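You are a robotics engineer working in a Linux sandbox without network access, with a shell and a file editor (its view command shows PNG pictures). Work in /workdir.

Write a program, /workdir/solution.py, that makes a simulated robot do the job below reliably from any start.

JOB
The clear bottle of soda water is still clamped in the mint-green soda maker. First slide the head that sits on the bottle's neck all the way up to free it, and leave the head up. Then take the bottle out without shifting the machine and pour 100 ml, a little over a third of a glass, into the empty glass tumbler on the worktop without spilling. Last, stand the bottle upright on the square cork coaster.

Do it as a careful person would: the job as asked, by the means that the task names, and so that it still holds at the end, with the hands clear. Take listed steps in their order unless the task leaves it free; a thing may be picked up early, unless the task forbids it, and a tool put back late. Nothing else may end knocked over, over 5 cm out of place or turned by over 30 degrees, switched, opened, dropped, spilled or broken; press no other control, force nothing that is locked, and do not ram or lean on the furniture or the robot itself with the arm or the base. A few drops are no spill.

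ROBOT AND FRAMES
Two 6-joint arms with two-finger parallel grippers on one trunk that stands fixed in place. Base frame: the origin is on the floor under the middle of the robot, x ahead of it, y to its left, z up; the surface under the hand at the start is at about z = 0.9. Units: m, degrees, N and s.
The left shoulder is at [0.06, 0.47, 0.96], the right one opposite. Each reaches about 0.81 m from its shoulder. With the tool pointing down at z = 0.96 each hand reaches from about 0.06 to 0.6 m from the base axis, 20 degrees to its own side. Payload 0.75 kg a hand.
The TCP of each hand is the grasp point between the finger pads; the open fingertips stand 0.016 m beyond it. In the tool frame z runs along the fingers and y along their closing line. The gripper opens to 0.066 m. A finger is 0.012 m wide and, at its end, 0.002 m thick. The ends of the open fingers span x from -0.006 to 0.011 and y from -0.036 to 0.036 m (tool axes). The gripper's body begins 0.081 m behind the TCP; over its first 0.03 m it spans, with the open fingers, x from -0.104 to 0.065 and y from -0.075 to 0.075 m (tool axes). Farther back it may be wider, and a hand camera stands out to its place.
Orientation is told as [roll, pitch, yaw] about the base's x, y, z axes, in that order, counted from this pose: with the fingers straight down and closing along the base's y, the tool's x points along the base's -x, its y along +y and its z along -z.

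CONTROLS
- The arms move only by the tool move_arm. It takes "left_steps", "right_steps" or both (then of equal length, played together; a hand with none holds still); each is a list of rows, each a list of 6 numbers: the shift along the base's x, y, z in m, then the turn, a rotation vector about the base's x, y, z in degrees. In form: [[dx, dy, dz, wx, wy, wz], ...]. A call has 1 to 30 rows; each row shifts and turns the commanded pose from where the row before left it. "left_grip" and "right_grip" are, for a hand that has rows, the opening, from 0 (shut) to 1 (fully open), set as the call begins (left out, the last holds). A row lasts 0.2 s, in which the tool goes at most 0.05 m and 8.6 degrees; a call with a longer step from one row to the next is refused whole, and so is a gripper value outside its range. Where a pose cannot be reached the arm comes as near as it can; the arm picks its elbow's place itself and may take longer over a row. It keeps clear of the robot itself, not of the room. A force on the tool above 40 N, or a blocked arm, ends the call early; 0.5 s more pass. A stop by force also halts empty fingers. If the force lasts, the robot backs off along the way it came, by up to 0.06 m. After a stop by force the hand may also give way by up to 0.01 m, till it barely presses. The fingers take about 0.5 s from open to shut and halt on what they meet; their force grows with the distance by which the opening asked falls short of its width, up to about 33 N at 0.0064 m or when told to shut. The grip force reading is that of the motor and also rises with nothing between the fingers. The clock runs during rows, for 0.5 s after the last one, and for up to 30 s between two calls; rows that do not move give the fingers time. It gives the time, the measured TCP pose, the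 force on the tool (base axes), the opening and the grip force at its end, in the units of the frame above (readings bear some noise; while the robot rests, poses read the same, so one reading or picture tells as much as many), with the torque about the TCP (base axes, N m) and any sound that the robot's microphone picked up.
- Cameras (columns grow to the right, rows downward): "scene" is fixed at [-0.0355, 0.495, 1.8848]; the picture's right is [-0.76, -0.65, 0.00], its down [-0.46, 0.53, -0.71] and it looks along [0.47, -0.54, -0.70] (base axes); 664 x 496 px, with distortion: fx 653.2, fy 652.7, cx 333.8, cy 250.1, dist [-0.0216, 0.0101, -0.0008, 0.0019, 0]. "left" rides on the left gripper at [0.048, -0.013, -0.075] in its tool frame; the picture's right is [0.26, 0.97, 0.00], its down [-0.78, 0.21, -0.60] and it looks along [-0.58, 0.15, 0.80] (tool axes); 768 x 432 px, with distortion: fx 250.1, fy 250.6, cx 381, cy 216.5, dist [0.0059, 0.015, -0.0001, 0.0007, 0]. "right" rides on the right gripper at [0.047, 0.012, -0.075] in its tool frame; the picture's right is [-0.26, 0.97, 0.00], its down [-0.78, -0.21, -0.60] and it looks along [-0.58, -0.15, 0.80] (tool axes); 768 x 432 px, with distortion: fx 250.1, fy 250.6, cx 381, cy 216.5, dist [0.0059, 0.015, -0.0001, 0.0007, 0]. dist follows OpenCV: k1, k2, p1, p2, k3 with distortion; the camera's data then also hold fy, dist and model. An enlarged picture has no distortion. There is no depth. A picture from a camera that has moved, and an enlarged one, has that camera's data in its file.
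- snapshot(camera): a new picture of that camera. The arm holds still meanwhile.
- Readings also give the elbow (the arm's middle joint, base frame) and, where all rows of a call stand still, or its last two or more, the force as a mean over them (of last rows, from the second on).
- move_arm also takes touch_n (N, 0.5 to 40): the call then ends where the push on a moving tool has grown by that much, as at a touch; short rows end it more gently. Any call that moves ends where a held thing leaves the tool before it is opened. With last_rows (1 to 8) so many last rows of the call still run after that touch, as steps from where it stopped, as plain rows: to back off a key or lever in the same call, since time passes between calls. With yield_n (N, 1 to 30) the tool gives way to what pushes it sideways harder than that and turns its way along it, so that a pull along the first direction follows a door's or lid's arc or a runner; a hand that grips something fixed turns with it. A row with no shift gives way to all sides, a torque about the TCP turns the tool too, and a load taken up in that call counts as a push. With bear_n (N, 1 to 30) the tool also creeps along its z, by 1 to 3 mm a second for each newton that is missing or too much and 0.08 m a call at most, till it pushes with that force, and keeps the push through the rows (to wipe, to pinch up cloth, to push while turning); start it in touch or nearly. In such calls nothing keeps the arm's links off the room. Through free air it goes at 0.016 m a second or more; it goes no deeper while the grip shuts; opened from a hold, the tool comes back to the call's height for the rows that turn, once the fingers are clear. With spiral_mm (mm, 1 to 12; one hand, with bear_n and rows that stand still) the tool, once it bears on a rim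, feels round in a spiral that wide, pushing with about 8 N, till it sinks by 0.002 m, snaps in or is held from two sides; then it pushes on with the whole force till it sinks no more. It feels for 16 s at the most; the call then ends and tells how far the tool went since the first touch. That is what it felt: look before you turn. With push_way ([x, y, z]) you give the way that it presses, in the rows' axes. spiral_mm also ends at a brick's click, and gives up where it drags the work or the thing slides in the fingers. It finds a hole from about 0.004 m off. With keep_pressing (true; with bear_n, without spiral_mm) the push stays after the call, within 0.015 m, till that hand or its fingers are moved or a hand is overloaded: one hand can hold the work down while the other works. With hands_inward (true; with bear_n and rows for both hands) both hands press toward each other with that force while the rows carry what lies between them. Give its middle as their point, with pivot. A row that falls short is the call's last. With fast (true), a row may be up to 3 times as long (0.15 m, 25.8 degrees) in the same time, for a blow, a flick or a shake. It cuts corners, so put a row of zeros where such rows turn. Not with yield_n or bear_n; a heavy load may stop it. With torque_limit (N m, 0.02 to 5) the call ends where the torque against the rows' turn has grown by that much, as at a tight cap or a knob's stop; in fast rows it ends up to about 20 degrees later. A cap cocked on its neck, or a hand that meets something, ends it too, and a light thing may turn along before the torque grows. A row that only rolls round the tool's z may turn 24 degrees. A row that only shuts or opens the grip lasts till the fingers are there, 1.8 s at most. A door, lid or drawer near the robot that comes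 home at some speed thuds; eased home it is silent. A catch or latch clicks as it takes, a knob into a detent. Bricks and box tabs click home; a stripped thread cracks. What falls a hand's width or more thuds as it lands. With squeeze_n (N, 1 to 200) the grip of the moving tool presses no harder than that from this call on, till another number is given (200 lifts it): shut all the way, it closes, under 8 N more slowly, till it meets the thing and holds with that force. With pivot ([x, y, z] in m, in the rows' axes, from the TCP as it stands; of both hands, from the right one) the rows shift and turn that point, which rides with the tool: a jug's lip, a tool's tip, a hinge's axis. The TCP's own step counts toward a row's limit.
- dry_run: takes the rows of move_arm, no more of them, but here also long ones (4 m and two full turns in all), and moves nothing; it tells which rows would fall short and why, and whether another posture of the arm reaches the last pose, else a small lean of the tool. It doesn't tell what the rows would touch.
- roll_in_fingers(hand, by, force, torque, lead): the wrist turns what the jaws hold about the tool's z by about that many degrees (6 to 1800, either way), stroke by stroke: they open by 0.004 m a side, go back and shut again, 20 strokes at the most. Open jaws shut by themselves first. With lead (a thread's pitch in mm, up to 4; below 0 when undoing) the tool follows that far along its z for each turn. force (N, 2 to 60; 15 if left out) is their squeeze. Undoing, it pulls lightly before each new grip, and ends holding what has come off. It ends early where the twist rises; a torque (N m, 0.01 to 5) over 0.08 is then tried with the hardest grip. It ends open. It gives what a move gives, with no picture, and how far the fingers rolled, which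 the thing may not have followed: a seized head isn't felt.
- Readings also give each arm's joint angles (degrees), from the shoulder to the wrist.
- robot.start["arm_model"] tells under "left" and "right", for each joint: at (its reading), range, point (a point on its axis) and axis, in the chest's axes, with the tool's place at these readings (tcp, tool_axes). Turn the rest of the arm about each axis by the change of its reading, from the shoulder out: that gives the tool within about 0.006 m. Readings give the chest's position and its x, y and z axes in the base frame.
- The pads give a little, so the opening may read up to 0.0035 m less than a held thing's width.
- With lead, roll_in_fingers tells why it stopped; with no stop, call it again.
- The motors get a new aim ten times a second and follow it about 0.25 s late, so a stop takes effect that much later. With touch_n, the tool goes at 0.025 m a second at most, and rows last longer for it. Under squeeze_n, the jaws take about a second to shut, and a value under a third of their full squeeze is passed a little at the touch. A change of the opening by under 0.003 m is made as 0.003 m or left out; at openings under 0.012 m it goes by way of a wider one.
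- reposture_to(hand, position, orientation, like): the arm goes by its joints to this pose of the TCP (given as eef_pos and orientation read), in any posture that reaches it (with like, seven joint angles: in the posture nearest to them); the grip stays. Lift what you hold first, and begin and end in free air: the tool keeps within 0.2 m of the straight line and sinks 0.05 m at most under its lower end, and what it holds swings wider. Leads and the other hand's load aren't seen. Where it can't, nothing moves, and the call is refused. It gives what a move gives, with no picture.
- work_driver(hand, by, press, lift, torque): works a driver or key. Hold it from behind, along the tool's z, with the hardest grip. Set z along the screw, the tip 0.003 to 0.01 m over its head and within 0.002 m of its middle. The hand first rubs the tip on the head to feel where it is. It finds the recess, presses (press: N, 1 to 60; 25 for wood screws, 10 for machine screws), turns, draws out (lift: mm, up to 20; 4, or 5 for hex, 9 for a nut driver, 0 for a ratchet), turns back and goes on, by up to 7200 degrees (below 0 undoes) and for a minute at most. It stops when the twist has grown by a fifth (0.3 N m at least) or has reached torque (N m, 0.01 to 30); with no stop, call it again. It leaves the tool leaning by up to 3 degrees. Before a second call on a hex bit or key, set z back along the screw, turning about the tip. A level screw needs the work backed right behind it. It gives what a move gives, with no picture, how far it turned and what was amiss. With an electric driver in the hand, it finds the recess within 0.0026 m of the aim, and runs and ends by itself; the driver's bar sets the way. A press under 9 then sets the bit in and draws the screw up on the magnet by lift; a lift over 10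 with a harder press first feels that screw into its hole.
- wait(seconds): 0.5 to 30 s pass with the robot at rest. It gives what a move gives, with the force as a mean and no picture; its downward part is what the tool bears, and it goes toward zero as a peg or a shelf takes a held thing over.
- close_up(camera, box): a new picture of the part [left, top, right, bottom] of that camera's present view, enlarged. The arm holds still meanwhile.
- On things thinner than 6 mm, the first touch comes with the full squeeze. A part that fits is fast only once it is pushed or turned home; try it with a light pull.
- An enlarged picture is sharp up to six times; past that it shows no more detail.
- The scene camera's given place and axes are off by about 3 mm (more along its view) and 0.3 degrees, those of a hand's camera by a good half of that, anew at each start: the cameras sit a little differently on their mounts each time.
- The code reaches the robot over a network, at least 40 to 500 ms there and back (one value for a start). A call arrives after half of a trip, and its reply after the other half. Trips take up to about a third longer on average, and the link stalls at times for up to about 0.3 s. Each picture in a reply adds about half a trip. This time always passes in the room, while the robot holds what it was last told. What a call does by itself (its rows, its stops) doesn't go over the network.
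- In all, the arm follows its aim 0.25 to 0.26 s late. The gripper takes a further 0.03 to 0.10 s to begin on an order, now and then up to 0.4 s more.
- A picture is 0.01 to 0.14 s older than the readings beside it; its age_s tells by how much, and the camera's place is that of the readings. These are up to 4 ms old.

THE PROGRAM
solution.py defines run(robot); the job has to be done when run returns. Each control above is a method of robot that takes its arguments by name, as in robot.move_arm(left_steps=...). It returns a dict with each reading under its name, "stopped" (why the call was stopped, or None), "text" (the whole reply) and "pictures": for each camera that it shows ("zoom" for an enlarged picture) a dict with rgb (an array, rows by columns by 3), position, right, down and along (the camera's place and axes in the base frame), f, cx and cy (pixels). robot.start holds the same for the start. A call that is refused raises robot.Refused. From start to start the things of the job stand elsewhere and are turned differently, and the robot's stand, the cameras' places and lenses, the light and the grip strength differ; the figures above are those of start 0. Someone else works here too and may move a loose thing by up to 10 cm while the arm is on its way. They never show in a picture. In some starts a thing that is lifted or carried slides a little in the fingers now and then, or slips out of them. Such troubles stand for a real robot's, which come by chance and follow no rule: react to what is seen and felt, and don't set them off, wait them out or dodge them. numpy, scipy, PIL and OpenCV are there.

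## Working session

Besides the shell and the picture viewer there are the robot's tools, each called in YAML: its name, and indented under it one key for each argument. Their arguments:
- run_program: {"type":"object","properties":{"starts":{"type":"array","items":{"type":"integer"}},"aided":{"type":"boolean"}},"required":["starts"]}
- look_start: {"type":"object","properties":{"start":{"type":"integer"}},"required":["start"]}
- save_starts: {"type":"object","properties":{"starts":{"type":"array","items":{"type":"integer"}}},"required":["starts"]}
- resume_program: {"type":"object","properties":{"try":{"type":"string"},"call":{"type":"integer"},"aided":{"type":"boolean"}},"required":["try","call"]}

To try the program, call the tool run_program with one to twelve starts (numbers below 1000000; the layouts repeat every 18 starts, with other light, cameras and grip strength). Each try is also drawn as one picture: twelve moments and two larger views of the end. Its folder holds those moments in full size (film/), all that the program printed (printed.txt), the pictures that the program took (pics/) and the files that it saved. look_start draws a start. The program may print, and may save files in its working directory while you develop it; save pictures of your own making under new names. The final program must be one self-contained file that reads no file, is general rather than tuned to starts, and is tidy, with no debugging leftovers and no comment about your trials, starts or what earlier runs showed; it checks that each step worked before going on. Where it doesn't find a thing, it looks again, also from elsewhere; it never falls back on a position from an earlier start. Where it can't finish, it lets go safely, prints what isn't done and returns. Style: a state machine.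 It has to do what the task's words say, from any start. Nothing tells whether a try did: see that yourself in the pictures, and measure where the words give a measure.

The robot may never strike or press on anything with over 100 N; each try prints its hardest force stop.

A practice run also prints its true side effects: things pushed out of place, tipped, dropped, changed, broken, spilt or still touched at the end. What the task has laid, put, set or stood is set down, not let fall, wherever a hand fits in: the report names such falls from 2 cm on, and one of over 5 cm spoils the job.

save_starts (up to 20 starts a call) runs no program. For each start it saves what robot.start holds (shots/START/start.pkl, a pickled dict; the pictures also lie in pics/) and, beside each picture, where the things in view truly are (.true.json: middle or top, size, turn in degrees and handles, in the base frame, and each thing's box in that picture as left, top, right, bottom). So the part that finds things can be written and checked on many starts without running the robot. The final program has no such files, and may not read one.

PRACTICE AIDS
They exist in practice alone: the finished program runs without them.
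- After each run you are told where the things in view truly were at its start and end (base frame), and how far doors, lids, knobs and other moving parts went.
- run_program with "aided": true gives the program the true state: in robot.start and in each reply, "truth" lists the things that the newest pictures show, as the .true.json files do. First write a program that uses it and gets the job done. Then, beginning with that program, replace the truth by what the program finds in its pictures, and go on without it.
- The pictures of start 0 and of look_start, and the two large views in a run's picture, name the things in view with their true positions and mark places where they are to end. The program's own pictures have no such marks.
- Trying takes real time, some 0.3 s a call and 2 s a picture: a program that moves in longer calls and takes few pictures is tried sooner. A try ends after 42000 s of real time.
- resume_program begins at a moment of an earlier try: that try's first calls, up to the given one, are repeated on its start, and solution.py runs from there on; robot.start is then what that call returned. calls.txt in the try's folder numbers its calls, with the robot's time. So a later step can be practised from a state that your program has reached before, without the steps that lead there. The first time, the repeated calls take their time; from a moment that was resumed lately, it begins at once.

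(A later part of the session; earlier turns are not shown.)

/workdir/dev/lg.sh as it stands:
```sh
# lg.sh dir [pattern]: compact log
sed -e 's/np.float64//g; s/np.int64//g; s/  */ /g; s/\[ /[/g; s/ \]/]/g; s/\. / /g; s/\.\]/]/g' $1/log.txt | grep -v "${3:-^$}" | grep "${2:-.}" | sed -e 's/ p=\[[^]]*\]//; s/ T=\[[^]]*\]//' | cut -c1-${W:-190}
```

run_program:
  starts: [2,15,4,24,28,3,5,9,11,12,14,17]
  aided: true

```text
start 2: the program ran to its end; ended at 279 s after 145 calls; force stops 0; side effects: none; picture: runs/027_start2/film.png
truly, at the start (base frame, m): soda maker head middle [0.511, 0.25, 1.139], slid to 0.055 (shut 0.0, open 0.055); soda bottle middle [0.511, 0.265, 1.01], turned 90.0 degrees; tumbler middle [0.428, 0.03, 0.95], turned -2.0 degrees; cork coaster middle [0.389, -0.271, 0.902], turned 58.0 degrees; kitchen scale tare button middle [0.374, 0.355, 0.919], slid to -0.0 (shut 0.0, open 0.002); kitchen scale middle [0.46, 0.41, 0.909], turned -90.0 degrees; sandwich press switch middle [0.529, -0.66, 0.928], turned to -7.0 degrees (shut -7.0, open 7.0); sandwich press plate middle [0.643, -0.55, 0.993], turned to -0.0 degrees (shut 0.0, open 100.0); soda gas button middle [0.511, 0.15, 1.234], slid to -0.0 (shut 0.0, open 0.003); soda maker middle [0.511, 0.215, 1.065], turned -180.0 degrees; stand mixer beater middle [0.55, 0.8, 1.031], turned to 0.0 degrees (shut 0.0, open 180.0); mixer bowl middle [0.55, 0.782, 1.016], turned -90.0 degrees; sandwich press middle [0.666, -0.55, 0.934], turned -90.0 degrees
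truly, at the end (base frame, m): soda maker head middle [0.511, 0.251, 1.194], slid to 0.0001 (shut 0.0, open 0.055); soda bottle middle [0.39, -0.265, 0.999], turned 28.0 degrees; tumbler middle [0.428, 0.03, 0.95], turned -2.0 degrees; cork coaster middle [0.389, -0.271, 0.902], turned 58.0 degrees; soda gas button middle [0.512, 0.15, 1.234], slid to -0.0 (shut 0.0, open 0.003); soda maker middle [0.511, 0.215, 1.065], turned -180.0 degrees; kitchen scale middle [0.46, 0.41, 0.909], turned -90.0 degrees; slow cooker heat dial middle [0.543, -0.1, 0.952], turned to 210.0 degrees (shut 210.0, open 0.0); slow cooker lid middle [0.673, -0.1, 1.105], turned -90.0 degrees; sandwich press plate middle [0.643, -0.55, 0.993], turned to -0.0 degrees (shut 0.0, open 100.0)
truly, parts that move: soda maker head slides from 0 (shut) to 55 (open) mm: 55 at the start, -0 to 55 on the way, 0.1 at the end; kitchen scale tare button slides from 0 (shut) to 2 (open) mm: -0 at the start, -0 to -0 on the way, -0 at the end; sandwich press switch turns from -7 (shut) to 7 (open) degrees: -7 at the start, -7 to -7 on the way, -7 at the end; sandwich press plate turns from 0 (shut) to 100 (open) degrees: -0 at the start, -0 to -0 on the way, -0 at the end; soda gas button slides from 0 (shut) to 3 (open) mm: -0 at the start, -0 to -0 on the way, -0 at the end; stand mixer beater turns from 0 (shut) to 180 (open) degrees: 0 at the start, 0 to 0 on the way, 0 at the end; slow cooker heat dial turns from 210 (shut) to 0 (open) degrees: 210 at the start, 210 to 210 on the way, 210 at the end; napkin drawer slides from 0 (shut) to 350 (open) mm: 0 at the start, 0 to 0 on the way, 0 at the end
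Done, with 99 ml in the tumbler.

start 15: the program ran to its end; ended at 265 s after 145 calls; force stops 0; side effects: none; picture: runs/027_start15/film.png
truly, at the start (base frame, m): soda maker head middle [0.561, 0.15, 1.139], slid to 0.055 (shut 0.0, open 0.055); soda bottle middle [0.561, 0.165, 1.01], turned 90.0 degrees; tumbler middle [0.401, -0.006, 0.95], turned 135.0 degrees; cork coaster middle [0.407, -0.194, 0.902], turned 84.0 degrees; kitchen scale tare button middle [0.424, 0.255, 0.919], slid to -0.0 (shut 0.0, open 0.002); kitchen scale middle [0.51, 0.31, 0.909], turned -90.0 degrees; stand mixer beater middle [0.6, 0.7, 1.031], turned to 0.0 degrees (shut 0.0, open 180.0); mixer bowl middle [0.6, 0.682, 1.016], turned -90.0 degrees; stand mixer head middle [0.681, 0.7, 1.186], turned to -0.0 degrees (shut 0.0, open 50.0); slow cooker heat dial middle [0.593, -0.2, 0.952], turned to 210.0 degrees (shut 210.0, open 0.0)
truly, at the end (base frame, m): soda maker head middle [0.561, 0.151, 1.194], slid to 0.0 (shut 0.0, open 0.055); soda bottle middle [0.411, -0.192, 0.999], turned 78.0 degrees; tumbler middle [0.401, -0.006, 0.95], turned 135.0 degrees; cork coaster middle [0.407, -0.194, 0.902], turned 84.0 degrees; kitchen scale tare button middle [0.424, 0.256, 0.919], slid to -0.0 (shut 0.0, open 0.002); kitchen scale middle [0.51, 0.311, 0.909], turned -90.0 degrees; soda gas button middle [0.562, 0.051, 1.234], slid to -0.0 (shut 0.0, open 0.003); slow cooker heat dial middle [0.593, -0.2, 0.952], turned to 210.0 degrees (shut 210.0, open 0.0); soda maker middle [0.562, 0.116, 1.065], turned -180.0 degrees; slow cooker lid middle [0.723, -0.2, 1.105], turned -90.0 degrees
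truly, parts that move: soda maker head slides from 0 (shut) to 55 (open) mm: 55 at the start, -0 to 55 on the way, 0 at the end; kitchen scale tare button slides from 0 (shut) to 2 (open) mm: -0 at the start, -0 to -0 on the way, -0 at the end; stand mixer beater turns from 0 (shut) to 180 (open) degrees: 0 at the start, 0 to 0 on the way, 0 at the end; stand mixer head turns from 0 (shut) to 50 (open) degrees: -0 at the start, -0 to -0 on the way, -0 at the end; slow cooker heat dial turns from 210 (shut) to 0 (open) degrees: 210 at the start, 210 to 210 on the way, 210 at the end; soda gas button slides from 0 (shut) to 3 (open) mm: -0 at the start, -0 to -0 on the way, -0 at the end; napkin drawer slides from 0 (shut) to 350 (open) mm: 0 at the start, 0 to 0 on the way, 0 at the end
Done, with 94 ml in the tumbler.

start 4: the program ran to its end; ended at 280 s after 144 calls; force stops 0; side effects: none; picture: runs/027_start4/film.png
truly, at the start (base frame, m): soda maker head middle [0.511, 0.15, 1.139], slid to 0.055 (shut 0.0, open 0.055); soda bottle middle [0.511, 0.165, 1.01], turned 90.0 degrees; tumbler middle [0.467, -0.088, 0.95], turned -101.0 degrees; cork coaster middle [0.447, -0.219, 0.902], turned 129.0 degrees; kitchen scale tare button middle [0.374, 0.255, 0.919], slid to -0.0 (shut 0.0, open 0.002); kitchen scale middle [0.46, 0.31, 0.909], turned -90.0 degrees; stand mixer beater middle [0.55, 0.7, 1.031], turned to 0.0 degrees (shut 0.0, open 180.0); mixer bowl middle [0.55, 0.682, 1.016], turned -90.0 degrees; stand mixer head middle [0.631, 0.7, 1.186], turned to -0.0 degrees (shut 0.0, open 50.0); slow cooker heat dial middle [0.543, -0.2, 0.952], turned to 210.0 degrees (shut 210.0, open 0.0); sandwich press plate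 middle [0.643, -0.65, 0.993], turned to -0.0 degrees (shut 0.0, open 100.0)
truly, at the end (base frame, m): soda maker head middle [0.512, 0.15, 1.194], slid to 0.0001 (shut 0.0, open 0.055); soda bottle middle [0.445, -0.204, 0.999], turned 57.0 degrees; tumbler middle [0.467, -0.088, 0.95], turned -101.0 degrees; cork coaster middle [0.447, -0.219, 0.902], turned 129.0 degrees; kitchen scale tare button middle [0.374, 0.255, 0.919], slid to -0.0 (shut 0.0, open 0.002); kitchen scale middle [0.46, 0.31, 0.909], turned -90.0 degrees; slow cooker heat dial middle [0.543, -0.2, 0.952], turned to 210.0 degrees (shut 210.0, open 0.0); soda gas button middle [0.512, 0.05, 1.234], slid to -0.0 (shut 0.0, open 0.003); soda maker middle [0.512, 0.115, 1.065], turned -180.0 degrees; slow cooker lid middle [0.673, -0.2, 1.105], turned -90.0 degrees; slow cooker middle [0.673, -0.2, 0.99], turned -90.0 degrees
truly, parts that move: soda maker head slides from 0 (shut) to 55 (open) mm: 55 at the start, -0 to 55 on the way, 0.1 at the end; kitchen scale tare button slides from 0 (shut) to 2 (open) mm: -0 at the start, -0 to -0 on the way, -0 at the end; stand mixer beater turns from 0 (shut) to 180 (open) degrees: 0 at the start, 0 to 0 on the way, 0 at the end; stand mixer head turns from 0 (shut) to 50 (open) degrees: -0 at the start, -0 to -0 on the way, -0 at the end; slow cooker heat dial turns from 210 (shut) to 0 (open) degrees: 210 at the start, 210 to 210 on the way, 210 at the end; sandwich press plate turns from 0 (shut) to 100 (open) degrees: -0 at the start, -0 to -0 on the way, -0 at the end; soda gas button slides from 0 (shut) to 3 (open) mm: -0 at the start, -0 to -0 on the way, -0 at the end; napkin drawer slides from 0 (shut) to 350 (open) mm: 0 at the start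, 0 to 0 on the way, 0 at the end
Done, with 94 ml in the tumbler.

start 24: the program ran to its end; ended at 277 s after 134 calls; force stops 0; side effects: none; picture: runs/027_start24/film.png
truly, at the start (base frame, m): soda maker head middle [0.561, 0.25, 1.139], slid to 0.055 (shut 0.0, open 0.055); soda bottle middle [0.561, 0.265, 1.01], turned 90.0 degrees; tumbler middle [0.431, 0.015, 0.95], turned -2.0 degrees; cork coaster middle [0.486, -0.134, 0.902], turned 55.0 degrees; kitchen scale tare button middle [0.424, 0.355, 0.919], slid to -0.0 (shut 0.0, open 0.002); kitchen scale middle [0.51, 0.41, 0.909], turned -90.0 degrees; sandwich press switch middle [0.579, -0.66, 0.928], turned to -7.0 degrees (shut -7.0, open 7.0); soda gas button middle [0.561, 0.15, 1.234], slid to -0.0 (shut 0.0, open 0.003); soda maker middle [0.561, 0.215, 1.065], turned -180.0 degrees; sandwich press plate middle [0.693, -0.55, 0.993], turned to -0.0 degrees (shut 0.0, open 100.0)
truly, at the end (base frame, m): soda maker head middle [0.56, 0.252, 1.194], slid to 0.0001 (shut 0.0, open 0.055); soda bottle middle [0.484, -0.129, 0.999], turned 59.0 degrees; tumbler middle [0.431, 0.015, 0.95], turned -2.0 degrees; cork coaster middle [0.486, -0.134, 0.902], turned 55.0 degrees; soda gas button middle [0.561, 0.152, 1.234], slid to -0.0 (shut 0.0, open 0.003); soda maker middle [0.56, 0.217, 1.065], turned -179.0 degrees; kitchen scale middle [0.51, 0.411, 0.909], turned -89.0 degrees; slow cooker heat dial middle [0.593, -0.1, 0.952], turned to 210.0 degrees (shut 210.0, open 0.0)
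truly, parts that move: soda maker head slides from 0 (shut) to 55 (open) mm: 55 at the start, -0 to 55 on the way, 0.1 at the end; kitchen scale tare button slides from 0 (shut) to 2 (open) mm: -0 at the start, -0 to -0 on the way, -0 at the end; sandwich press switch turns from -7 (shut) to 7 (open) degrees: -7 at the start, -7 to -7 on the way, -7 at the end; soda gas button slides from 0 (shut) to 3 (open) mm: -0 at the start, -0 to -0 on the way, -0 at the end; sandwich press plate turns from 0 (shut) to 100 (open) degrees: -0 at the start, -0 to -0 on the way, -0 at the end; slow cooker heat dial turns from 210 (shut) to 0 (open) degrees: 210 at the start, 210 to 210 on the way, 210 at the end; napkin drawer slides from 0 (shut) to 350 (open) mm: 0 at the start, 0 to 0 on the way, 0 at the end; whisk drawer slides from 0 (shut) to 350 (open) mm: 0 at the start, 0 to 0 on the way, 0 at the end
Done, with 96 ml in the tumbler.

start 28: the program ran to its end; ended at 438 s after 209 calls; force stops 6, the hardest at 40 N; side effects: none; picture: runs/027_start28/film.png
truly, at the start (base frame, m): soda maker head middle [0.561, 0.25, 1.139], slid to 0.055 (shut 0.0, open 0.055); soda bottle middle [0.561, 0.265, 1.01], turned 90.0 degrees; tumbler middle [0.441, 0.06, 0.95], turned -120.0 degrees; cork coaster middle [0.484, -0.124, 0.902], turned 131.0 degrees; kitchen scale tare button middle [0.424, 0.355, 0.919], slid to -0.0 (shut 0.0, open 0.002); kitchen scale middle [0.51, 0.41, 0.909], turned -90.0 degrees; sandwich press switch middle [0.579, -0.66, 0.928], turned to -7.0 degrees (shut -7.0, open 7.0); soda gas button middle [0.561, 0.15, 1.234], slid to -0.0 (shut 0.0, open 0.003); soda maker middle [0.561, 0.215, 1.065], turned -180.0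 degrees; sandwich press plate middle [0.693, -0.55, 0.993], turned to -0.0 degrees (shut 0.0, open 100.0)
truly, at the end (base frame, m): soda maker head middle [0.561, 0.25, 1.194], slid to 0.0001 (shut 0.0, open 0.055); soda bottle middle [0.483, -0.128, 0.999], turned 62.0 degrees; tumbler middle [0.441, 0.06, 0.95], turned -120.0 degrees; cork coaster middle [0.484, -0.124, 0.902], turned 131.0 degrees; kitchen scale tare button middle [0.424, 0.355, 0.919], slid to -0.0 (shut 0.0, open 0.002); soda gas button middle [0.562, 0.15, 1.234], slid to -0.0 (shut 0.0, open 0.003); soda maker middle [0.561, 0.215, 1.065], turned -180.0 degrees; kitchen scale middle [0.51, 0.41, 0.909], turned -90.0 degrees; slow cooker heat dial middle [0.593, -0.1, 0.952], turned to 210.0 degrees (shut 210.0, open 0.0)
truly, parts that move: soda maker head slides from 0 (shut) to 55 (open) mm: 55 at the start, -0 to 55 on the way, 0.1 at the end; kitchen scale tare button slides from 0 (shut) to 2 (open) mm: -0 at the start, -0 to -0 on the way, -0 at the end; sandwich press switch turns from -7 (shut) to 7 (open) degrees: -7 at the start, -7 to -7 on the way, -7 at the end; soda gas button slides from 0 (shut) to 3 (open) mm: -0 at the start, -0 to -0 on the way, -0 at the end; sandwich press plate turns from 0 (shut) to 100 (open) degrees: -0 at the start, -0 to -0 on the way, -0 at the end; slow cooker heat dial turns from 210 (shut) to 0 (open) degrees: 210 at the start, 210 to 210 on the way, 210 at the end; napkin drawer slides from 0 (shut) to 350 (open) mm: 0 at the start, 0 to 0 on the way, 0 at the end
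aim: the right arm was stopped: stopped in row 3 (right hand): the force on the tool passed its limit at 40 N (the readings are from after the stop); the commanded pose is now the measured one
aim: the right arm was stopped: stopped in row 5 (right hand): the force on the tool passed its limit at 40 N (the readings are from after the stop); the commanded pose is now the measured one
aim: the right arm was stopped: stopped in row 4 (right hand): the force on the tool passed its limit at 40 N (the readings are from after the stop); the commanded pose is now the measured one
aim: the right arm was stopped: stopped in row 5 (right hand): the force on the tool passed its limit at 40 N (the readings are from after the stop); the commanded pose is now the measured one
aim: the right arm was stopped: stopped in row 5 (right hand): the force on the tool passed its limit at 40 N (the readings are from after the stop); the commanded pose is now the measured one
aim: the right arm was stopped: stopped in row 5 (right hand): the force on the tool passed its limit at 40 N (the readings are from after the stop); the commanded pose is now the measured one
Done, with 100 ml in the tumbler.

start 3: the program ran to its end; ended at 271 s after 143 calls; force stops 0; side effects: none; picture: runs/027_start3/film.png
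truly, at the start (base frame, m): soda maker head middle [0.561, 0.25, 1.139], slid to 0.055 (shut 0.0, open 0.055); soda bottle middle [0.561, 0.265, 1.01], turned 90.0 degrees; tumbler middle [0.494, 0.017, 0.95], turned -110.0 degrees; cork coaster middle [0.467, -0.098, 0.902], turned -108.0 degrees; kitchen scale middle [0.51, 0.41, 0.909], turned -90.0 degrees; sandwich press switch middle [0.579, -0.66, 0.928], turned to -7.0 degrees (shut -7.0, open 7.0); soda gas button middle [0.561, 0.15, 1.234], slid to -0.0 (shut 0.0, open 0.003); soda maker middle [0.561, 0.215, 1.065], turned -180.0 degrees; sandwich press plate middle [0.693, -0.55, 0.993], turned to -0.0 degrees (shut 0.0, open 100.0)
truly, at the end (base frame, m): soda maker head middle [0.561, 0.251, 1.194], slid to 0.0001 (shut 0.0, open 0.055); soda bottle middle [0.466, -0.095, 0.999], turned 62.0 degrees; tumbler middle [0.494, 0.017, 0.95], turned -110.0 degrees; cork coaster middle [0.467, -0.098, 0.902], turned -108.0 degrees; kitchen scale tare button middle [0.424, 0.355, 0.919], slid to -0.0 (shut 0.0, open 0.002); soda gas button middle [0.562, 0.151, 1.234], slid to -0.0 (shut 0.0, open 0.003); soda maker middle [0.561, 0.216, 1.065], turned -180.0 degrees; kitchen scale middle [0.51, 0.411, 0.909], turned -90.0 degrees; slow cooker heat dial middle [0.593, -0.1, 0.952], turned to 210.0 degrees (shut 210.0, open 0.0)
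truly, parts that move: soda maker head slides from 0 (shut) to 55 (open) mm: 55 at the start, -0 to 55 on the way, 0.1 at the end; sandwich press switch turns from -7 (shut) to 7 (open) degrees: -7 at the start, -7 to -7 on the way, -7 at the end; soda gas button slides from 0 (shut) to 3 (open) mm: -0 at the start, -0 to -0 on the way, -0 at the end; sandwich press plate turns from 0 (shut) to 100 (open) degrees: -0 at the start, -0 to -0 on the way, -0 at the end; kitchen scale tare button slides from 0 (shut) to 2 (open) mm: -0 at the start, -0 to -0 on the way, -0 at the end; slow cooker heat dial turns from 210 (shut) to 0 (open) degrees: 210 at the start, 210 to 210 on the way, 210 at the end; napkin drawer slides from 0 (shut) to 350 (open) mm: 0 at the start, 0 to 0 on the way, 0 at the end
Done, with 97 ml in the tumbler.

start 5: the program ran to its end; ended at 420 s after 196 calls; force stops 0; side effects: none; picture: runs/027_start5/film.png
truly, at the start (base frame, m): soda maker head middle [0.511, 0.15, 1.139], slid to 0.055 (shut 0.0, open 0.055); soda bottle middle [0.511, 0.165, 1.01], turned 90.0 degrees; tumbler middle [0.38, 0.014, 0.95], turned 108.0 degrees; cork coaster middle [0.355, -0.21, 0.902], turned 174.0 degrees; kitchen scale tare button middle [0.374, 0.255, 0.919], slid to -0.0 (shut 0.0, open 0.002); kitchen scale middle [0.46, 0.31, 0.909], turned -90.0 degrees; stand mixer beater middle [0.55, 0.7, 1.031], turned to 0.0 degrees (shut 0.0, open 180.0); mixer bowl middle [0.55, 0.682, 1.016], turned -90.0 degrees; stand mixer head middle [0.631, 0.7, 1.186], turned to -0.0 degrees (shut 0.0, open 50.0); slow cooker heat dial middle [0.543, -0.2, 0.952], turned to 210.0 degrees (shut 210.0, open 0.0); sandwich press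 plate middle [0.643, -0.65, 0.993], turned to -0.0 degrees (shut 0.0, open 100.0); sandwich press switch middle [0.529, -0.76, 0.928], turned to -7.0 degrees (shut -7.0, open 7.0)
truly, at the end (base frame, m): soda maker head middle [0.512, 0.151, 1.194], slid to 0.0001 (shut 0.0, open 0.055); soda bottle middle [0.357, -0.204, 0.999], turned 84.0 degrees; tumbler middle [0.38, 0.014, 0.95], turned 108.0 degrees; cork coaster middle [0.355, -0.21, 0.902], turned 174.0 degrees; kitchen scale tare button middle [0.374, 0.255, 0.919], slid to -0.0 (shut 0.0, open 0.002); kitchen scale middle [0.46, 0.31, 0.909], turned -90.0 degrees; soda gas button middle [0.512, 0.05, 1.234], slid to -0.0 (shut 0.0, open 0.003); slow cooker heat dial middle [0.543, -0.2, 0.952], turned to 210.0 degrees (shut 210.0, open 0.0); soda maker middle [0.512, 0.115, 1.065], turned -180.0 degrees; slow cooker lid middle [0.673, -0.2, 1.105], turned -90.0 degrees; slow cooker middle [0.673, -0.2, 0.99], turned -90.0 degrees
truly, parts that move: soda maker head slides from 0 (shut) to 55 (open) mm: 55 at the start, -0 to 55 on the way, 0.1 at the end; kitchen scale tare button slides from 0 (shut) to 2 (open) mm: -0 at the start, -0 to -0 on the way, -0 at the end; stand mixer beater turns from 0 (shut) to 180 (open) degrees: 0 at the start, 0 to 0 on the way, 0 at the end; stand mixer head turns from 0 (shut) to 50 (open) degrees: -0 at the start, -0 to -0 on the way, -0 at the end; slow cooker heat dial turns from 210 (shut) to 0 (open) degrees: 210 at the start, 210 to 210 on the way, 210 at the end; sandwich press plate turns from 0 (shut) to 100 (open) degrees: -0 at the start, -0 to -0 on the way, -0 at the end; sandwich press switch turns from -7 (shut) to 7 (open) degrees: -7 at the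 start, -7 to -7 on the way, -7 at the end; soda gas button slides from 0 (shut) to 3 (open) mm: -0 at the start, -0 to -0 on the way, -0 at the end
pour: the tumbler is no longer in its place
Done, with 95 ml in the tumbler.

start 9: the program ran to its end; ended at 271 s after 126 calls; force stops 0; side effects: none; picture: runs/027_start9/film.png
truly, at the start (base frame, m): soda maker head middle [0.511, 0.15, 1.139], slid to 0.055 (shut 0.0, open 0.055); soda bottle middle [0.511, 0.165, 1.01], turned 90.0 degrees; tumbler middle [0.367, -0.123, 0.95], turned -108.0 degrees; cork coaster middle [0.401, -0.316, 0.902], turned -19.0 degrees; kitchen scale tare button middle [0.374, 0.255, 0.919], slid to -0.0 (shut 0.0, open 0.002); kitchen scale middle [0.46, 0.31, 0.909], turned -90.0 degrees; stand mixer beater middle [0.55, 0.7, 1.031], turned to 0.0 degrees (shut 0.0, open 180.0); mixer bowl middle [0.55, 0.682, 1.016], turned -90.0 degrees; stand mixer head middle [0.631, 0.7, 1.186], turned to -0.0 degrees (shut 0.0, open 50.0); sandwich press plate middle [0.643, -0.65, 0.993], turned to -0.0 degrees (shut 0.0, open 100.0); sandwich press switch middle [0.529, -0.76, 0.928], turned to -7.0 degrees (shut -7.0, open 7.0)
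truly, at the end (base frame, m): soda maker head middle [0.512, 0.151, 1.194], slid to 0.0 (shut 0.0, open 0.055); soda bottle middle [0.404, -0.309, 0.999], turned 45.0 degrees; tumbler middle [0.367, -0.123, 0.95], turned -108.0 degrees; cork coaster middle [0.401, -0.316, 0.902], turned -19.0 degrees; kitchen scale tare button middle [0.374, 0.255, 0.919], slid to -0.0 (shut 0.0, open 0.002); kitchen scale middle [0.46, 0.311, 0.909], turned -90.0 degrees; soda gas button middle [0.512, 0.051, 1.234], slid to -0.0 (shut 0.0, open 0.003); slow cooker heat dial middle [0.543, -0.2, 0.952], turned to 210.0 degrees (shut 210.0, open 0.0); soda maker middle [0.512, 0.116, 1.065], turned -180.0 degrees; slow cooker lid middle [0.673, -0.2, 1.105], turned -90.0 degrees; slow cooker middle [0.673, -0.2, 0.99], turned -90.0 degrees
truly, parts that move: soda maker head slides from 0 (shut) to 55 (open) mm: 55 at the start, -0 to 55 on the way, 0 at the end; kitchen scale tare button slides from 0 (shut) to 2 (open) mm: -0 at the start, -0 to -0 on the way, -0 at the end; stand mixer beater turns from 0 (shut) to 180 (open) degrees: 0 at the start, 0 to 0 on the way, 0 at the end; stand mixer head turns from 0 (shut) to 50 (open) degrees: -0 at the start, -0 to -0 on the way, -0 at the end; sandwich press plate turns from 0 (shut) to 100 (open) degrees: -0 at the start, -0 to -0 on the way, -0 at the end; sandwich press switch turns from -7 (shut) to 7 (open) degrees: -7 at the start, -7 to -7 on the way, -7 at the end; soda gas button slides from 0 (shut) to 3 (open) mm: -0 at the start, -0 to -0 on the way, -0 at the end; slow cooker heat dial turns from 210 (shut) to 0 (open) degrees: 210 at the start, 210 to 210 on the way, 210 at the end
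Done, with 101 ml in the tumbler.

start 11: the program ran to its end; ended at 200 s after 113 calls; force stops 0; side effects: soda bottle is still touched; picture: runs/027_start11/film.png
truly, at the start (base frame, m): soda maker head middle [0.561, 0.25, 1.139], slid to 0.055 (shut 0.0, open 0.055); soda bottle middle [0.561, 0.265, 1.01], turned 90.0 degrees; tumbler middle [0.394, 0.063, 0.95], turned -126.0 degrees; cork coaster middle [0.467, -0.153, 0.902], turned 156.0 degrees; kitchen scale middle [0.51, 0.41, 0.909], turned -90.0 degrees; sandwich press switch middle [0.579, -0.66, 0.928], turned to -7.0 degrees (shut -7.0, open 7.0); soda gas button middle [0.561, 0.15, 1.234], slid to -0.0 (shut 0.0, open 0.003); soda maker middle [0.561, 0.215, 1.065], turned -180.0 degrees; sandwich press plate middle [0.693, -0.55, 0.993], turned to -0.0 degrees (shut 0.0, open 100.0)
truly, at the end (base frame, m): soda maker head middle [0.562, 0.251, 1.194], slid to 0.0 (shut 0.0, open 0.055); soda bottle middle [0.425, 0.275, 1.036], turned 90.0 degrees; tumbler middle [0.394, 0.063, 0.95], turned -126.0 degrees; cork coaster middle [0.467, -0.153, 0.902], turned 156.0 degrees; soda maker middle [0.562, 0.216, 1.065], turned -180.0 degrees; kitchen scale tare button middle [0.424, 0.356, 0.919], slid to -0.0 (shut 0.0, open 0.002); soda gas button middle [0.562, 0.151, 1.234], slid to -0.0 (shut 0.0, open 0.003); kitchen scale middle [0.51, 0.411, 0.909], turned -90.0 degrees; lid middle [0.8, 0.27, 1.034], turned -90.0 degrees; napkin drawer middle [0.548, 0.19, 0.749], slid to 0.0 (shut 0.0, open 0.35); lid middle [0.8, 0.39, 1.034], turned -90.0 degrees; flakes jar middle [0.8, 0.27, 0.969], turned -90.0 degrees; slow cooker heat dial middle [0.593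, -0.1, 0.952], turned to 210.0 degrees (shut 210.0, open 0.0); lentils jar middle [0.8, 0.39, 0.969], turned -90.0 degrees; lid middle [0.8, 0.51, 1.034], turned -90.0 degrees
truly, parts that move: soda maker head slides from 0 (shut) to 55 (open) mm: 55 at the start, 0 to 55 on the way, 0 at the end; sandwich press switch turns from -7 (shut) to 7 (open) degrees: -7 at the start, -7 to -7 on the way, -7 at the end; soda gas button slides from 0 (shut) to 3 (open) mm: -0 at the start, -0 to -0 on the way, -0 at the end; sandwich press plate turns from 0 (shut) to 100 (open) degrees: -0 at the start, -0 to -0 on the way, -0 at the end; slow cooker heat dial turns from 210 (shut) to 0 (open) degrees: 210 at the start, 210 to 210 on the way, 210 at the end; kitchen scale tare button slides from 0 (shut) to 2 (open) mm: -0 at the start, -0 to -0 on the way, -0 at the end; napkin drawer slides from 0 (shut) to 350 (open) mm: 0 at the start, 0 to 0 on the way, 0 at the end
park: there is no free place to hand the bottle over
park: there is no free place to hand the bottle over
park: there is no free place to hand the bottle over
park: there is no free place to hand the bottle over
park: there is no free place to hand the bottle over
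park: there is no free place to hand the bottle over
park: there is no free place to hand the bottle over
park: there is no free place to hand the bottle over
park: there is no free place to hand the bottle over
give_up: there is no free place to hand the bottle over
Not done: the tumbler holds 0 ml instead of 100; the bottle was not seen standing on the coaster.

start 12: the program ran to its end; ended at 293 s after 145 calls; force stops 0; side effects: none; picture: runs/027_start12/film.png
truly, at the start (base frame, m): soda maker head middle [0.511, 0.15, 1.139], slid to 0.055 (shut 0.0, open 0.055); soda bottle middle [0.511, 0.165, 1.01], turned 90.0 degrees; tumbler middle [0.463, -0.104, 0.95], turned 136.0 degrees; cork coaster middle [0.399, -0.374, 0.902], turned 73.0 degrees; kitchen scale tare button middle [0.374, 0.255, 0.919], slid to -0.0 (shut 0.0, open 0.002); kitchen scale middle [0.46, 0.31, 0.909], turned -90.0 degrees; stand mixer beater middle [0.55, 0.7, 1.031], turned to 0.0 degrees (shut 0.0, open 180.0); mixer bowl middle [0.55, 0.682, 1.016], turned -90.0 degrees; stand mixer head middle [0.631, 0.7, 1.186], turned to -0.0 degrees (shut 0.0, open 50.0); sandwich press plate middle [0.643, -0.65, 0.993], turned to -0.0 degrees (shut 0.0, open 100.0); sandwich press switch middle [0.529, -0.76, 0.928], turned to -7.0 degrees (shut -7.0, open 7.0)
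truly, at the end (base frame, m): soda maker head middle [0.511, 0.152, 1.194], slid to 0.0 (shut 0.0, open 0.055); soda bottle middle [0.399, -0.368, 0.999], turned 40.0 degrees; tumbler middle [0.463, -0.104, 0.95], turned 136.0 degrees; cork coaster middle [0.399, -0.374, 0.902], turned 73.0 degrees; kitchen scale tare button middle [0.374, 0.255, 0.919], slid to -0.0 (shut 0.0, open 0.002); kitchen scale middle [0.46, 0.311, 0.909], turned -90.0 degrees; soda gas button middle [0.512, 0.051, 1.234], slid to -0.0 (shut 0.0, open 0.003); slow cooker heat dial middle [0.543, -0.2, 0.952], turned to 210.0 degrees (shut 210.0, open 0.0); soda maker middle [0.511, 0.116, 1.065], turned -180.0 degrees; slow cooker lid middle [0.673, -0.2, 1.105], turned -90.0 degrees; slow cooker middle [0.673, -0.2, 0.99], turned -90.0 degrees
truly, parts that move: soda maker head slides from 0 (shut) to 55 (open) mm: 55 at the start, -0 to 55 on the way, 0 at the end; kitchen scale tare button slides from 0 (shut) to 2 (open) mm: -0 at the start, -0 to -0 on the way, -0 at the end; stand mixer beater turns from 0 (shut) to 180 (open) degrees: 0 at the start, 0 to 0 on the way, 0 at the end; stand mixer head turns from 0 (shut) to 50 (open) degrees: -0 at the start, -0 to -0 on the way, -0 at the end; sandwich press plate turns from 0 (shut) to 100 (open) degrees: -0 at the start, -0 to -0 on the way, -0 at the end; sandwich press switch turns from -7 (shut) to 7 (open) degrees: -7 at the start, -7 to -7 on the way, -7 at the end; soda gas button slides from 0 (shut) to 3 (open) mm: -0 at the start, -0 to -0 on the way, -0 at the end; slow cooker heat dial turns from 210 (shut) to 0 (open) degrees: 210 at the start, 210 to 210 on the way, 210 at the end
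Done, with 97 ml in the tumbler.

start 14: the program ran to its end; ended at 242 s after 112 calls; force stops 0; side effects: none; picture: runs/027_start14/film.png
truly, at the start (base frame, m): soda maker head middle [0.561, 0.2, 1.139], slid to 0.055 (shut 0.0, open 0.055); soda bottle middle [0.561, 0.215, 1.01], turned 90.0 degrees; tumbler middle [0.412, 0.068, 0.95], turned 95.0 degrees; cork coaster middle [0.451, -0.21, 0.902], turned 139.0 degrees; kitchen scale tare button middle [0.424, 0.305, 0.919], slid to -0.0 (shut 0.0, open 0.002); kitchen scale middle [0.51, 0.36, 0.909], turned -90.0 degrees; stand mixer beater middle [0.6, 0.75, 1.031], turned to 0.0 degrees (shut 0.0, open 180.0); sandwich press switch middle [0.579, -0.71, 0.928], turned to -7.0 degrees (shut -7.0, open 7.0); mixer bowl middle [0.6, 0.732, 1.016], turned -90.0 degrees; sandwich press plate middle [0.693, -0.6, 0.993], turned to -0.0 degrees (shut 0.0, open 100.0)
truly, at the end (base frame, m): soda maker head middle [0.561, 0.2, 1.139], slid to 0.055 (shut 0.0, open 0.055); soda bottle middle [0.561, 0.215, 1.01], turned 90.0 degrees; tumbler middle [0.412, 0.068, 0.95], turned 95.0 degrees; cork coaster middle [0.451, -0.21, 0.902], turned 139.0 degrees; soda gas button middle [0.561, 0.1, 1.234], slid to -0.0 (shut 0.0, open 0.003); soda maker middle [0.561, 0.165, 1.065], turned -180.0 degrees
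truly, parts that move: soda maker head slides from 0 (shut) to 55 (open) mm: 55 at the start, 55 to 55 on the way, 55 at the end; kitchen scale tare button slides from 0 (shut) to 2 (open) mm: -0 at the start, -0 to -0 on the way, -0 at the end; stand mixer beater turns from 0 (shut) to 180 (open) degrees: 0 at the start, 0 to 0 on the way, 0 at the end; sandwich press switch turns from -7 (shut) to 7 (open) degrees: -7 at the start, -7 to -7 on the way, -7 at the end; sandwich press plate turns from 0 (shut) to 100 (open) degrees: -0 at the start, -0 to -0 on the way, -0 at the end; soda gas button slides from 0 (shut) to 3 (open) mm: -0 at the start, -0 to -0 on the way, -0 at the end; slow cooker heat dial turns from 210 (shut) to 0 (open) degrees: 210 at the start, 210 to 210 on the way, 210 at the end; napkin drawer slides from 0 (shut) to 350 (open) mm: 0 at the start, 0 to 0 on the way, 0 at the end
survey: a hand's camera does not know the worktop again
survey: a hand's camera does not know the worktop again
survey: a hand's camera does not know the worktop again
survey: a hand's camera does not know the worktop again
survey: a hand's camera does not know the worktop again
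survey: a hand's camera does not know the worktop again
survey: a hand's camera does not know the worktop again
survey: a hand's camera does not know the worktop again
survey: the left arm cannot reach its outlook
Not done: the head is not up; the bottle is not out of the machine; the tumbler holds 0 ml instead of 100; the bottle was not seen standing on the coaster.

start 17: the program ran to its end; ended at 637 s after 368 calls; force stops 0; side effects: none; picture: runs/027_start17/film.png
truly, at the start (base frame, m): soda maker head middle [0.511, 0.15, 1.139], slid to 0.055 (shut 0.0, open 0.055); soda bottle middle [0.511, 0.165, 1.01], turned 90.0 degrees; tumbler middle [0.444, -0.067, 0.95], turned -105.0 degrees; cork coaster middle [0.385, -0.319, 0.902], turned -139.0 degrees; kitchen scale tare button middle [0.374, 0.255, 0.919], slid to -0.0 (shut 0.0, open 0.002); kitchen scale middle [0.46, 0.31, 0.909], turned -90.0 degrees; stand mixer beater middle [0.55, 0.7, 1.031], turned to 0.0 degrees (shut 0.0, open 180.0); mixer bowl middle [0.55, 0.682, 1.016], turned -90.0 degrees; stand mixer head middle [0.631, 0.7, 1.186], turned to -0.0 degrees (shut 0.0, open 50.0); slow cooker heat dial middle [0.543, -0.2, 0.952], turned to 210.0 degrees (shut 210.0, open 0.0); sandwich press plate middle [0.643, -0.65, 0.993], turned to -0.0 degrees (shut 0.0, open 100.0)
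truly, at the end (base frame, m): soda maker head middle [0.512, 0.15, 1.193], slid to 0.0006 (shut 0.0, open 0.055); soda bottle middle [0.384, -0.311, 0.999], turned 65.0 degrees; tumbler middle [0.444, -0.067, 0.95], turned -105.0 degrees; cork coaster middle [0.385, -0.319, 0.902], turned -138.0 degrees; kitchen scale tare button middle [0.374, 0.255, 0.919], slid to -0.0 (shut 0.0, open 0.002); kitchen scale middle [0.46, 0.31, 0.909], turned -90.0 degrees; soda gas button middle [0.512, 0.05, 1.234], slid to -0.0 (shut 0.0, open 0.003); slow cooker heat dial middle [0.543, -0.2, 0.952], turned to 210.0 degrees (shut 210.0, open 0.0); soda maker middle [0.512, 0.115, 1.065], turned -180.0 degrees; slow cooker lid middle [0.673, -0.2, 1.105], turned -90.0 degrees; slow cooker middle [0.673, -0.2, 0.99], turned -90.0 degrees
truly, parts that move: soda maker head slides from 0 (shut) to 55 (open) mm: 55 at the start, -0 to 55 on the way, 0.6 at the end; kitchen scale tare button slides from 0 (shut) to 2 (open) mm: -0 at the start, -0 to -0 on the way, -0 at the end; stand mixer beater turns from 0 (shut) to 180 (open) degrees: 0 at the start, 0 to 0 on the way, 0 at the end; stand mixer head turns from 0 (shut) to 50 (open) degrees: -0 at the start, -0 to -0 on the way, -0 at the end; slow cooker heat dial turns from 210 (shut) to 0 (open) degrees: 210 at the start, 210 to 210 on the way, 210 at the end; sandwich press plate turns from 0 (shut) to 100 (open) degrees: -0 at the start, -0 to -0 on the way, -0 at the end; soda gas button slides from 0 (shut) to 3 (open) mm: -0 at the start, -0 to -0 on the way, -0 at the end; napkin drawer slides from 0 (shut) to 350 (open) mm: 0 at the start, 0 to 0 on the way, 0 at the end
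take_out: the bottle keeps sliding in the fingers
take_out: the left arm was stopped: stopped in row 8 (left hand): the held thing left the tool; the commanded pose is now the measured one
take_out: the bottle keeps sliding in the fingers
take_out: the left arm was stopped: stopped in row 8 (left hand): the held thing left the tool; the commanded pose is now the measured one
Done, with 98 ml in the tumbler.
```

```bash
cd /workdir; cp solution.py dev/sol_027.py; W=150 sh dev/lg.sh runs/027_start14 calibration | head -3; W=170 sh dev/lg.sh runs/027_start17 . "^R[a-z]\|^rise\|^travel" | sed -n '/== take_out/,/== park/p' | sed -e 's/head=[^B]*//; s/ t=[0-9.]*//; s/q=[^]]*] //; s/rot=[^]]*] //' | head -70; cat dev/reg.py
```

```text
calibration [0 0 0 0 0 0] [-0.4 0 -0.1 -0.9 -0.1 -1.5] [] [49, 89]
calibration [0 0 0 0 0 0] [-0.4 0.1 -0.2 -0.9 -0 -1.4] [] [49, 89, 39, 77]
calibration [0 0 0 0 0 0] [-0.4 0.1 -0.2 -0.9 -0 -1.4] [] [49, 89, 39, 77, 33, 69]
== take_out call 44 wall 216
machine [0.5113 0.1623 0.072 0.055] [109 147 46]
at neck: err=[1 2.2 -1.5] gap=0.066 F=[-0 -2 7] B=[0.512, 0.165, 1.01] tilt=0
shut: err=[0.8 2.3 -0.4] gap=0.0362 F=[0 -0 6] B=[0.512, 0.166, 1.011] tilt=1
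at neck: err=[-0.4 -0.8 3.1] gap=0.066 F=[5 -5 -6] B=[0.512, 0.166, 1.01] tilt=0
shut: err=[-0.5 -0.1 4.7] gap=0.0308 F=[6 -7 -1] B=[0.512, 0.163, 1.011] tilt=1
at neck: err=[0.1 0.1 0.9] gap=0.0658 F=[1 1 6] B=[0.512, 0.162, 1.01] tilt=0
shut: err=[-0.4 -0.3 -0.6] gap=0.0338 F=[-1 2 4] B=[0.512, 0.163, 1.011] tilt=1
lift: gap=0.031 F=[2 -2 -14] B=[0.512, 0.162, 1.029] tilt=1
slide [13.3 2.1 2.5] 0.47 [17.8 -0.6 0.3] 0.0338 0.031 0.0045241248634160635
touch: err=[0.8 -0.4 0.5] gap=0.031 F=[-0 0 4] B=[0.514, 0.165, 1.011] tilt=1
open: err=[1.1 0.9 -1.2] gap=0.0659 F=[0 -0 4] B=[0.515, 0.164, 1.01] tilt=0
at neck: err=[0.2 -0.7 0.1] gap=0.0659 F=[1 -1 -10] B=[0.515, 0.164, 1.01] tilt=0
shut: err=[-0.1 -1 0.5] gap=0.0347 F=[3 -3 -3] B=[0.514, 0.163, 1.011] tilt=0
lift: gap=0.033 F=[2 -2 -13] B=[0.513, 0.161, 1.031] tilt=0
slide [15.5 2.2 9.7] 0.42 [19 -0.9 -0.2] 0.0347 0.033 0.0034854708202783045
touch: err=[-1.2 -0.1 1.9] gap=0.033 F=[2 1 4] B=[0.512, 0.162, 1.013] tilt=0
open: err=[-0.3 0.1 -1.2] gap=0.066 F=[-5 6 2] B=[0.512, 0.162, 1.01] tilt=0
at neck: err=[0.6 0.9 0] gap=0.066 F=[2 -1 6] B=[0.512, 0.162, 1.01] tilt=0
shut: err=[0.4 0.6 0.3] gap=0.0358 F=[-2 3 5] B=[0.512, 0.164, 1.011] tilt=1
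at neck: err=[0.9 -0.6 -0.2] gap=0.0658 F=[-0 -1 -10] B=[0.512, 0.162, 1.01] tilt=0
shut: err=[0.7 -0.7 2.2] gap=0.0322 F=[2 -4 -3] B=[0.512, 0.164, 1.011] tilt=0
at neck: err=[0.5 -0.2 -0.8] gap=0.066 F=[0 -1 -10] B=[0.512, 0.164, 1.01] tilt=0
shut: err=[0.7 -0.6 0.5] gap=0.0338 F=[2 -3 -4] B=[0.512, 0.164, 1.011] tilt=0
lift: gap=0.0308 F=[1 -2 -14] B=[0.513, 0.163, 1.029] tilt=1
slide [12.6 1.3 2.3] 0.51 [17.2 -0.4 -0.9] 0.0338 0.0308 0.004607898321044027
touch: err=[-0.2 0.5 -0.8] gap=0.0308 F=[1 -1 4] B=[0.513, 0.164, 1.011] tilt=1
open: err=[-0.1 0.1 -2.4] gap=0.0658 F=[-1 1 5] B=[0.514, 0.164, 1.01] tilt=0
at neck: err=[0.2 0.8 -1.2] gap=0.0658 F=[8 -10 -5] B=[0.514, 0.164, 1.01] tilt=0
shut: err=[0.1 0.9 -0.3] gap=0.0356 F=[9 -8 -1] B=[0.514, 0.164, 1.011] tilt=0
at neck: err=[0 -0.5 0] gap=0.0656 F=[9 -10 -1] B=[0.514, 0.164, 1.01] tilt=0
shut: err=[-0.5 0.6 0.7] gap=0.0334 F=[9 -10 -0] B=[0.514, 0.164, 1.011] tilt=0
lift: gap=0.0307 F=[1 -2 -13] B=[0.515, 0.166, 1.011] tilt=1
slide [1.8 -1.2 0.7] 0.37 [17.5 0.5 0.7] 0.0334 0.0307 0.01566884716635191
touch: err=[-1.2 1 5.9] gap=0.0307 F=[-0 -2 7] B=[0.515, 0.165, 1.011] tilt=0
open: err=[-0.1 1.8 -1.2] gap=0.0658 F=[1 0 5] B=[0.515, 0.165, 1.01] tilt=0
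!! take_out the bottle keeps sliding in the fingers
L: gap=0.0658 F=[1 0 5] B=[0.515, 0.165, 1.01] tilt=0
R: gap=0.066 F=[7 8 6] B=[0.512, 0.165, 1.01] tilt=0
== recover call 114 wall 432
== take_out call 118 wall 446
machine [0.5113 0.1625 0.0388 0.055] [108 148 45]
at neck: err=[0.5 0.1 -0.1] gap=0.0658 F=[10 -9 -5] B=[0.515, 0.165, 1.01] tilt=0
shut: err=[0.1 0.1 -0] gap=0.0353 F=[8 -9 -1] B=[0.515, 0.165, 1.011] tilt=0
lift: gap=0.0284 F=[1 -1 -11] B=[0.513, 0.164, 1.011] tilt=0
slide [2.8 1 -7.5] 0.26 [19.5 0 -0] 0.0353 0.0284 0.01674746230242109
touch: err=[-1.4 -0 11.2] gap=0.0284 F=[0 -3 6] B=[0.513, 0.164, 1.011] tilt=0
open: err=[-0.4 1.1 1] gap=0.066 F=[-0 -0 5] B=[0.514, 0.164, 1.01] tilt=0
at neck: err=[-0.1 0.1 -0.9] gap=0.066 F=[1 -2 5] B=[0.514, 0.164, 1.01] tilt=0
shut: err=[0 -0.2 -2.1] gap=0.0367 F=[-1 1 5] B=[0.514, 0.164, 1.011] tilt=0
at neck: err=[0.7 0.3 0.7] gap=0.0658 F=[3 -3 -7] B=[0.514, 0.164, 1.01] tilt=0
shut: err=[0.6 0.7 1.5] gap=0.0337 F=[3 -3 -2] B=[0.514, 0.165, 1.011] tilt=0
lift: gap=0.0311 F=[1 -3 -13] B=[0.513, 0.165, 1.029] tilt=1
slide [12.9 1.4 4.1] 0.43 [17.1 0.8 -0.3] 0.0337 0.0311 0.004220958997971152
touch: err=[0.5 0.1 -0.2] gap=0.0311 F=[1 -1 4] B=[0.515, 0.165, 1.011] tilt=0
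open: err=[0.3 -0.5 -2.2] gap=0.066 F=[-2 1 3] B=[0.515, 0.165, 1.01] tilt=0
at neck: err=[-0.6 -0.7 0.4] gap=0.066 F=[0 -1 -8] B=[0.515, 0.165, 1.01] tilt=0
shut: err=[-0.7 -0.6 2.9] gap=0.0334 F=[1 0 -1] B=[0.515, 0.163, 1.011] tilt=0
!! take_out the left arm was stopped: stopped in row 8 (left hand): the held thing left the tool; the commanded pose is now the measured one
L: gap=0.0 F=[1 -1 1] B=[0.512, 0.168, 1.01] tilt=0
R: gap=0.066 F=[0 0 -0] B=[0.515, 0.165, 1.01] tilt=0
== recover call 150 wall 537
== take_out call 156 wall 555
machine [0.5114 0.1623 0.0663 0.055] [108 147 46]
at neck: err=[2 2.3 -0.6] gap=0.0659 F=[-8 10 1] B=[0.512, 0.168, 1.01] tilt=0
shut: err=[2.6 1.7 -0] gap=0.036 F=[-7 9 1] B=[0.512, 0.167, 1.011] tilt=0
at neck: err=[0.3 0.1 -0.6] gap=0.066 F=[-9 10 1] B=[0.512, 0.167, 1.01] tilt=0
shut: err=[0.6 0.2 0.4] gap=0.0343 F=[-6 7 2] B=[0.511, 0.166, 1.011] tilt=1
lift: gap=0.0305 F=[1 -2 -14] B=[0.511, 0.162, 1.031] tilt=1
slide [12.2 1.7 1.7] 0.53 [17 0.3 -0.5] 0.0343 0.0305 0.0047875782372857854
TABLE_Z = 0.9


def moved(cam, x):
    """The camera shifted by x[:3] (m) and turned about its own place by x[3:] (radians)."""
    new = copy.copy(cam)
    new.pos = cam.pos + x[:3]
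    new.R = cam.R @ Rot.from_rotvec(x[3:]).as_matrix().T
    return new


def box_around(cam, point, half):
    """The part of the picture that reaches so far above and below this point."""
    rows, columns = cam.rgb.shape[:2]
    size = np.array([columns / rows, 1]) * min(half * cam.K[0, 0] / ((point - cam.pos) @ cam.R[2]), rows / 2 - 1)
    middle = np.clip(cam.project(point), size, [columns - 1, rows - 1] - size)
    return np.r_[middle - size, middle + size].astype(int).tolist()


def sample(cam, image, P):
    uv = cam.project(P).astype(np.float32)
    return cv2.remap(image, uv[..., 0], uv[..., 1], cv2.INTER_LINEAR)


class Worktop:
    """A map of the worktop's speckle, against which a hand camera is located."""
    CELL = 0.00125
    PATCH = 32

    def __init__(self, cams):
        xs, ys = np.arange(0.2, 0.8, self.CELL), np.arange(-0.65, 0.6, self.CELL)
        self.grid = np.stack(np.meshgrid(xs, ys, [TABLE_Z], indexing='ij'), -1)[:, :, 0]
        self.map = np.zeros(self.grid.shape[:2], np.float32)
        self.known = np.zeros(self.map.shape, bool)
        for cam in cams:
            speckle, good = self.flatten(cam)
            self.map[good] = speckle[good]
            self.known |= good

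    def flatten(self, cam):
        rgb = sample(cam, cam.rgb, self.grid).astype(np.float32)
        ahead = (self.grid - cam.pos) @ cam.R[2] > 0.03
        grey = rgb.mean(2)
        smooth = cv2.GaussianBlur(rgb, (0, 0), 1.5)
        level = smooth.mean(2)
        good = ahead & (level > 70) & (np.ptp(smooth, axis=2) < 0.13 * level)
        good = cv2.erode(good.astype(np.uint8), np.ones((5, 5), np.uint8)).astype(np.float32)
        def blur(sigma):
            return cv2.GaussianBlur(grey * good, (0, 0), sigma) / (cv2.GaussianBlur(good, (0, 0), sigma) + 1e-6)
        return np.clip(blur(1.0) / (blur(4.0) + 1) - 1, -0.1, 0.1) * good, good > 0

    def bare(self, point, radius):
        return self.known[np.linalg.norm(self.grid[..., :2] - point[:2], axis=2) < radius].mean() > 0.97

    def matches(self, cam, reach, least):
        speckle, good = self.flatten(cam)
        n = self.PATCH
        cover = cv2.boxFilter(good.astype(np.float32), -1, (n, n), anchor=(0, 0))
        seen, true = [], []
        for i in range(reach, good.shape[0] - n - reach, n // 2):
            for j in range(reach, good.shape[1] - n - reach, n // 2):
                if cover[i, j] < 0.85 or np.linalg.norm(self.grid[i, j] - cam.pos) > 0.65:
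                    continue
                score = cv2.matchTemplate(self.map[i - reach:i + n + reach, j - reach:j + n + reach],
                                          speckle[i:i + n, j:j + n], cv2.TM_CCOEFF_NORMED)
                a, b = np.unravel_index(score.argmax(), score.shape)
                if score[a, b] < least or min(a, b) == 0 or max(a, b) == 2 * reach:
                    continue
                fine = [peak_offset(*score[a - 1:a + 2, b]), peak_offset(*score[a, b - 1:b + 2]), 0]
                middle = self.grid[i, j] + np.array([1, 1, 0]) * (n - 1) / 2 * self.CELL
                seen.append(middle)
                true.append(middle + (np.array([a - reach, b - reach, 0]) + fine) * self.CELL)
        return np.reshape(seen, (-1, 3)), np.reshape(true, (-1, 3))

    def locate(self, cam):
        """The camera at its true place and the matched points, or None."""
        rng = np.random.default_rng(0)
        for reach, least, tolerance in ((44, 0.4, 0.003), (8, 0.45, 0.0015), (3, 0.5, 0.001)):
            seen, true = self.matches(cam, reach, least)
            if len(seen) < 12:
                return None
            H, agree = cv2.findHomography(seen[:, :2] * 1000, true[:, :2] * 1000, cv2.RANSAC, tolerance * 1000, maxIters=5000)
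            if H is None or agree.sum() < 10:
                return None
            agree = agree.ravel() > 0
            uv, true = cam.project(seen[agree]), true[agree]
            fit = least_squares(lambda x: np.r_[(moved(cam, x).project(true) - uv).ravel(), x[:3] * 30, x[3:] * 5], np.zeros(6), loss='soft_l1', f_scale=0.5)
            cam = moved(cam, fit.x)
        return cam, true, uv


def peak_offset(before, top, after):
    bend = before - 2 * top + after
    return 0.5 * (before - after) / bend if bend < 0 else 0.0
```

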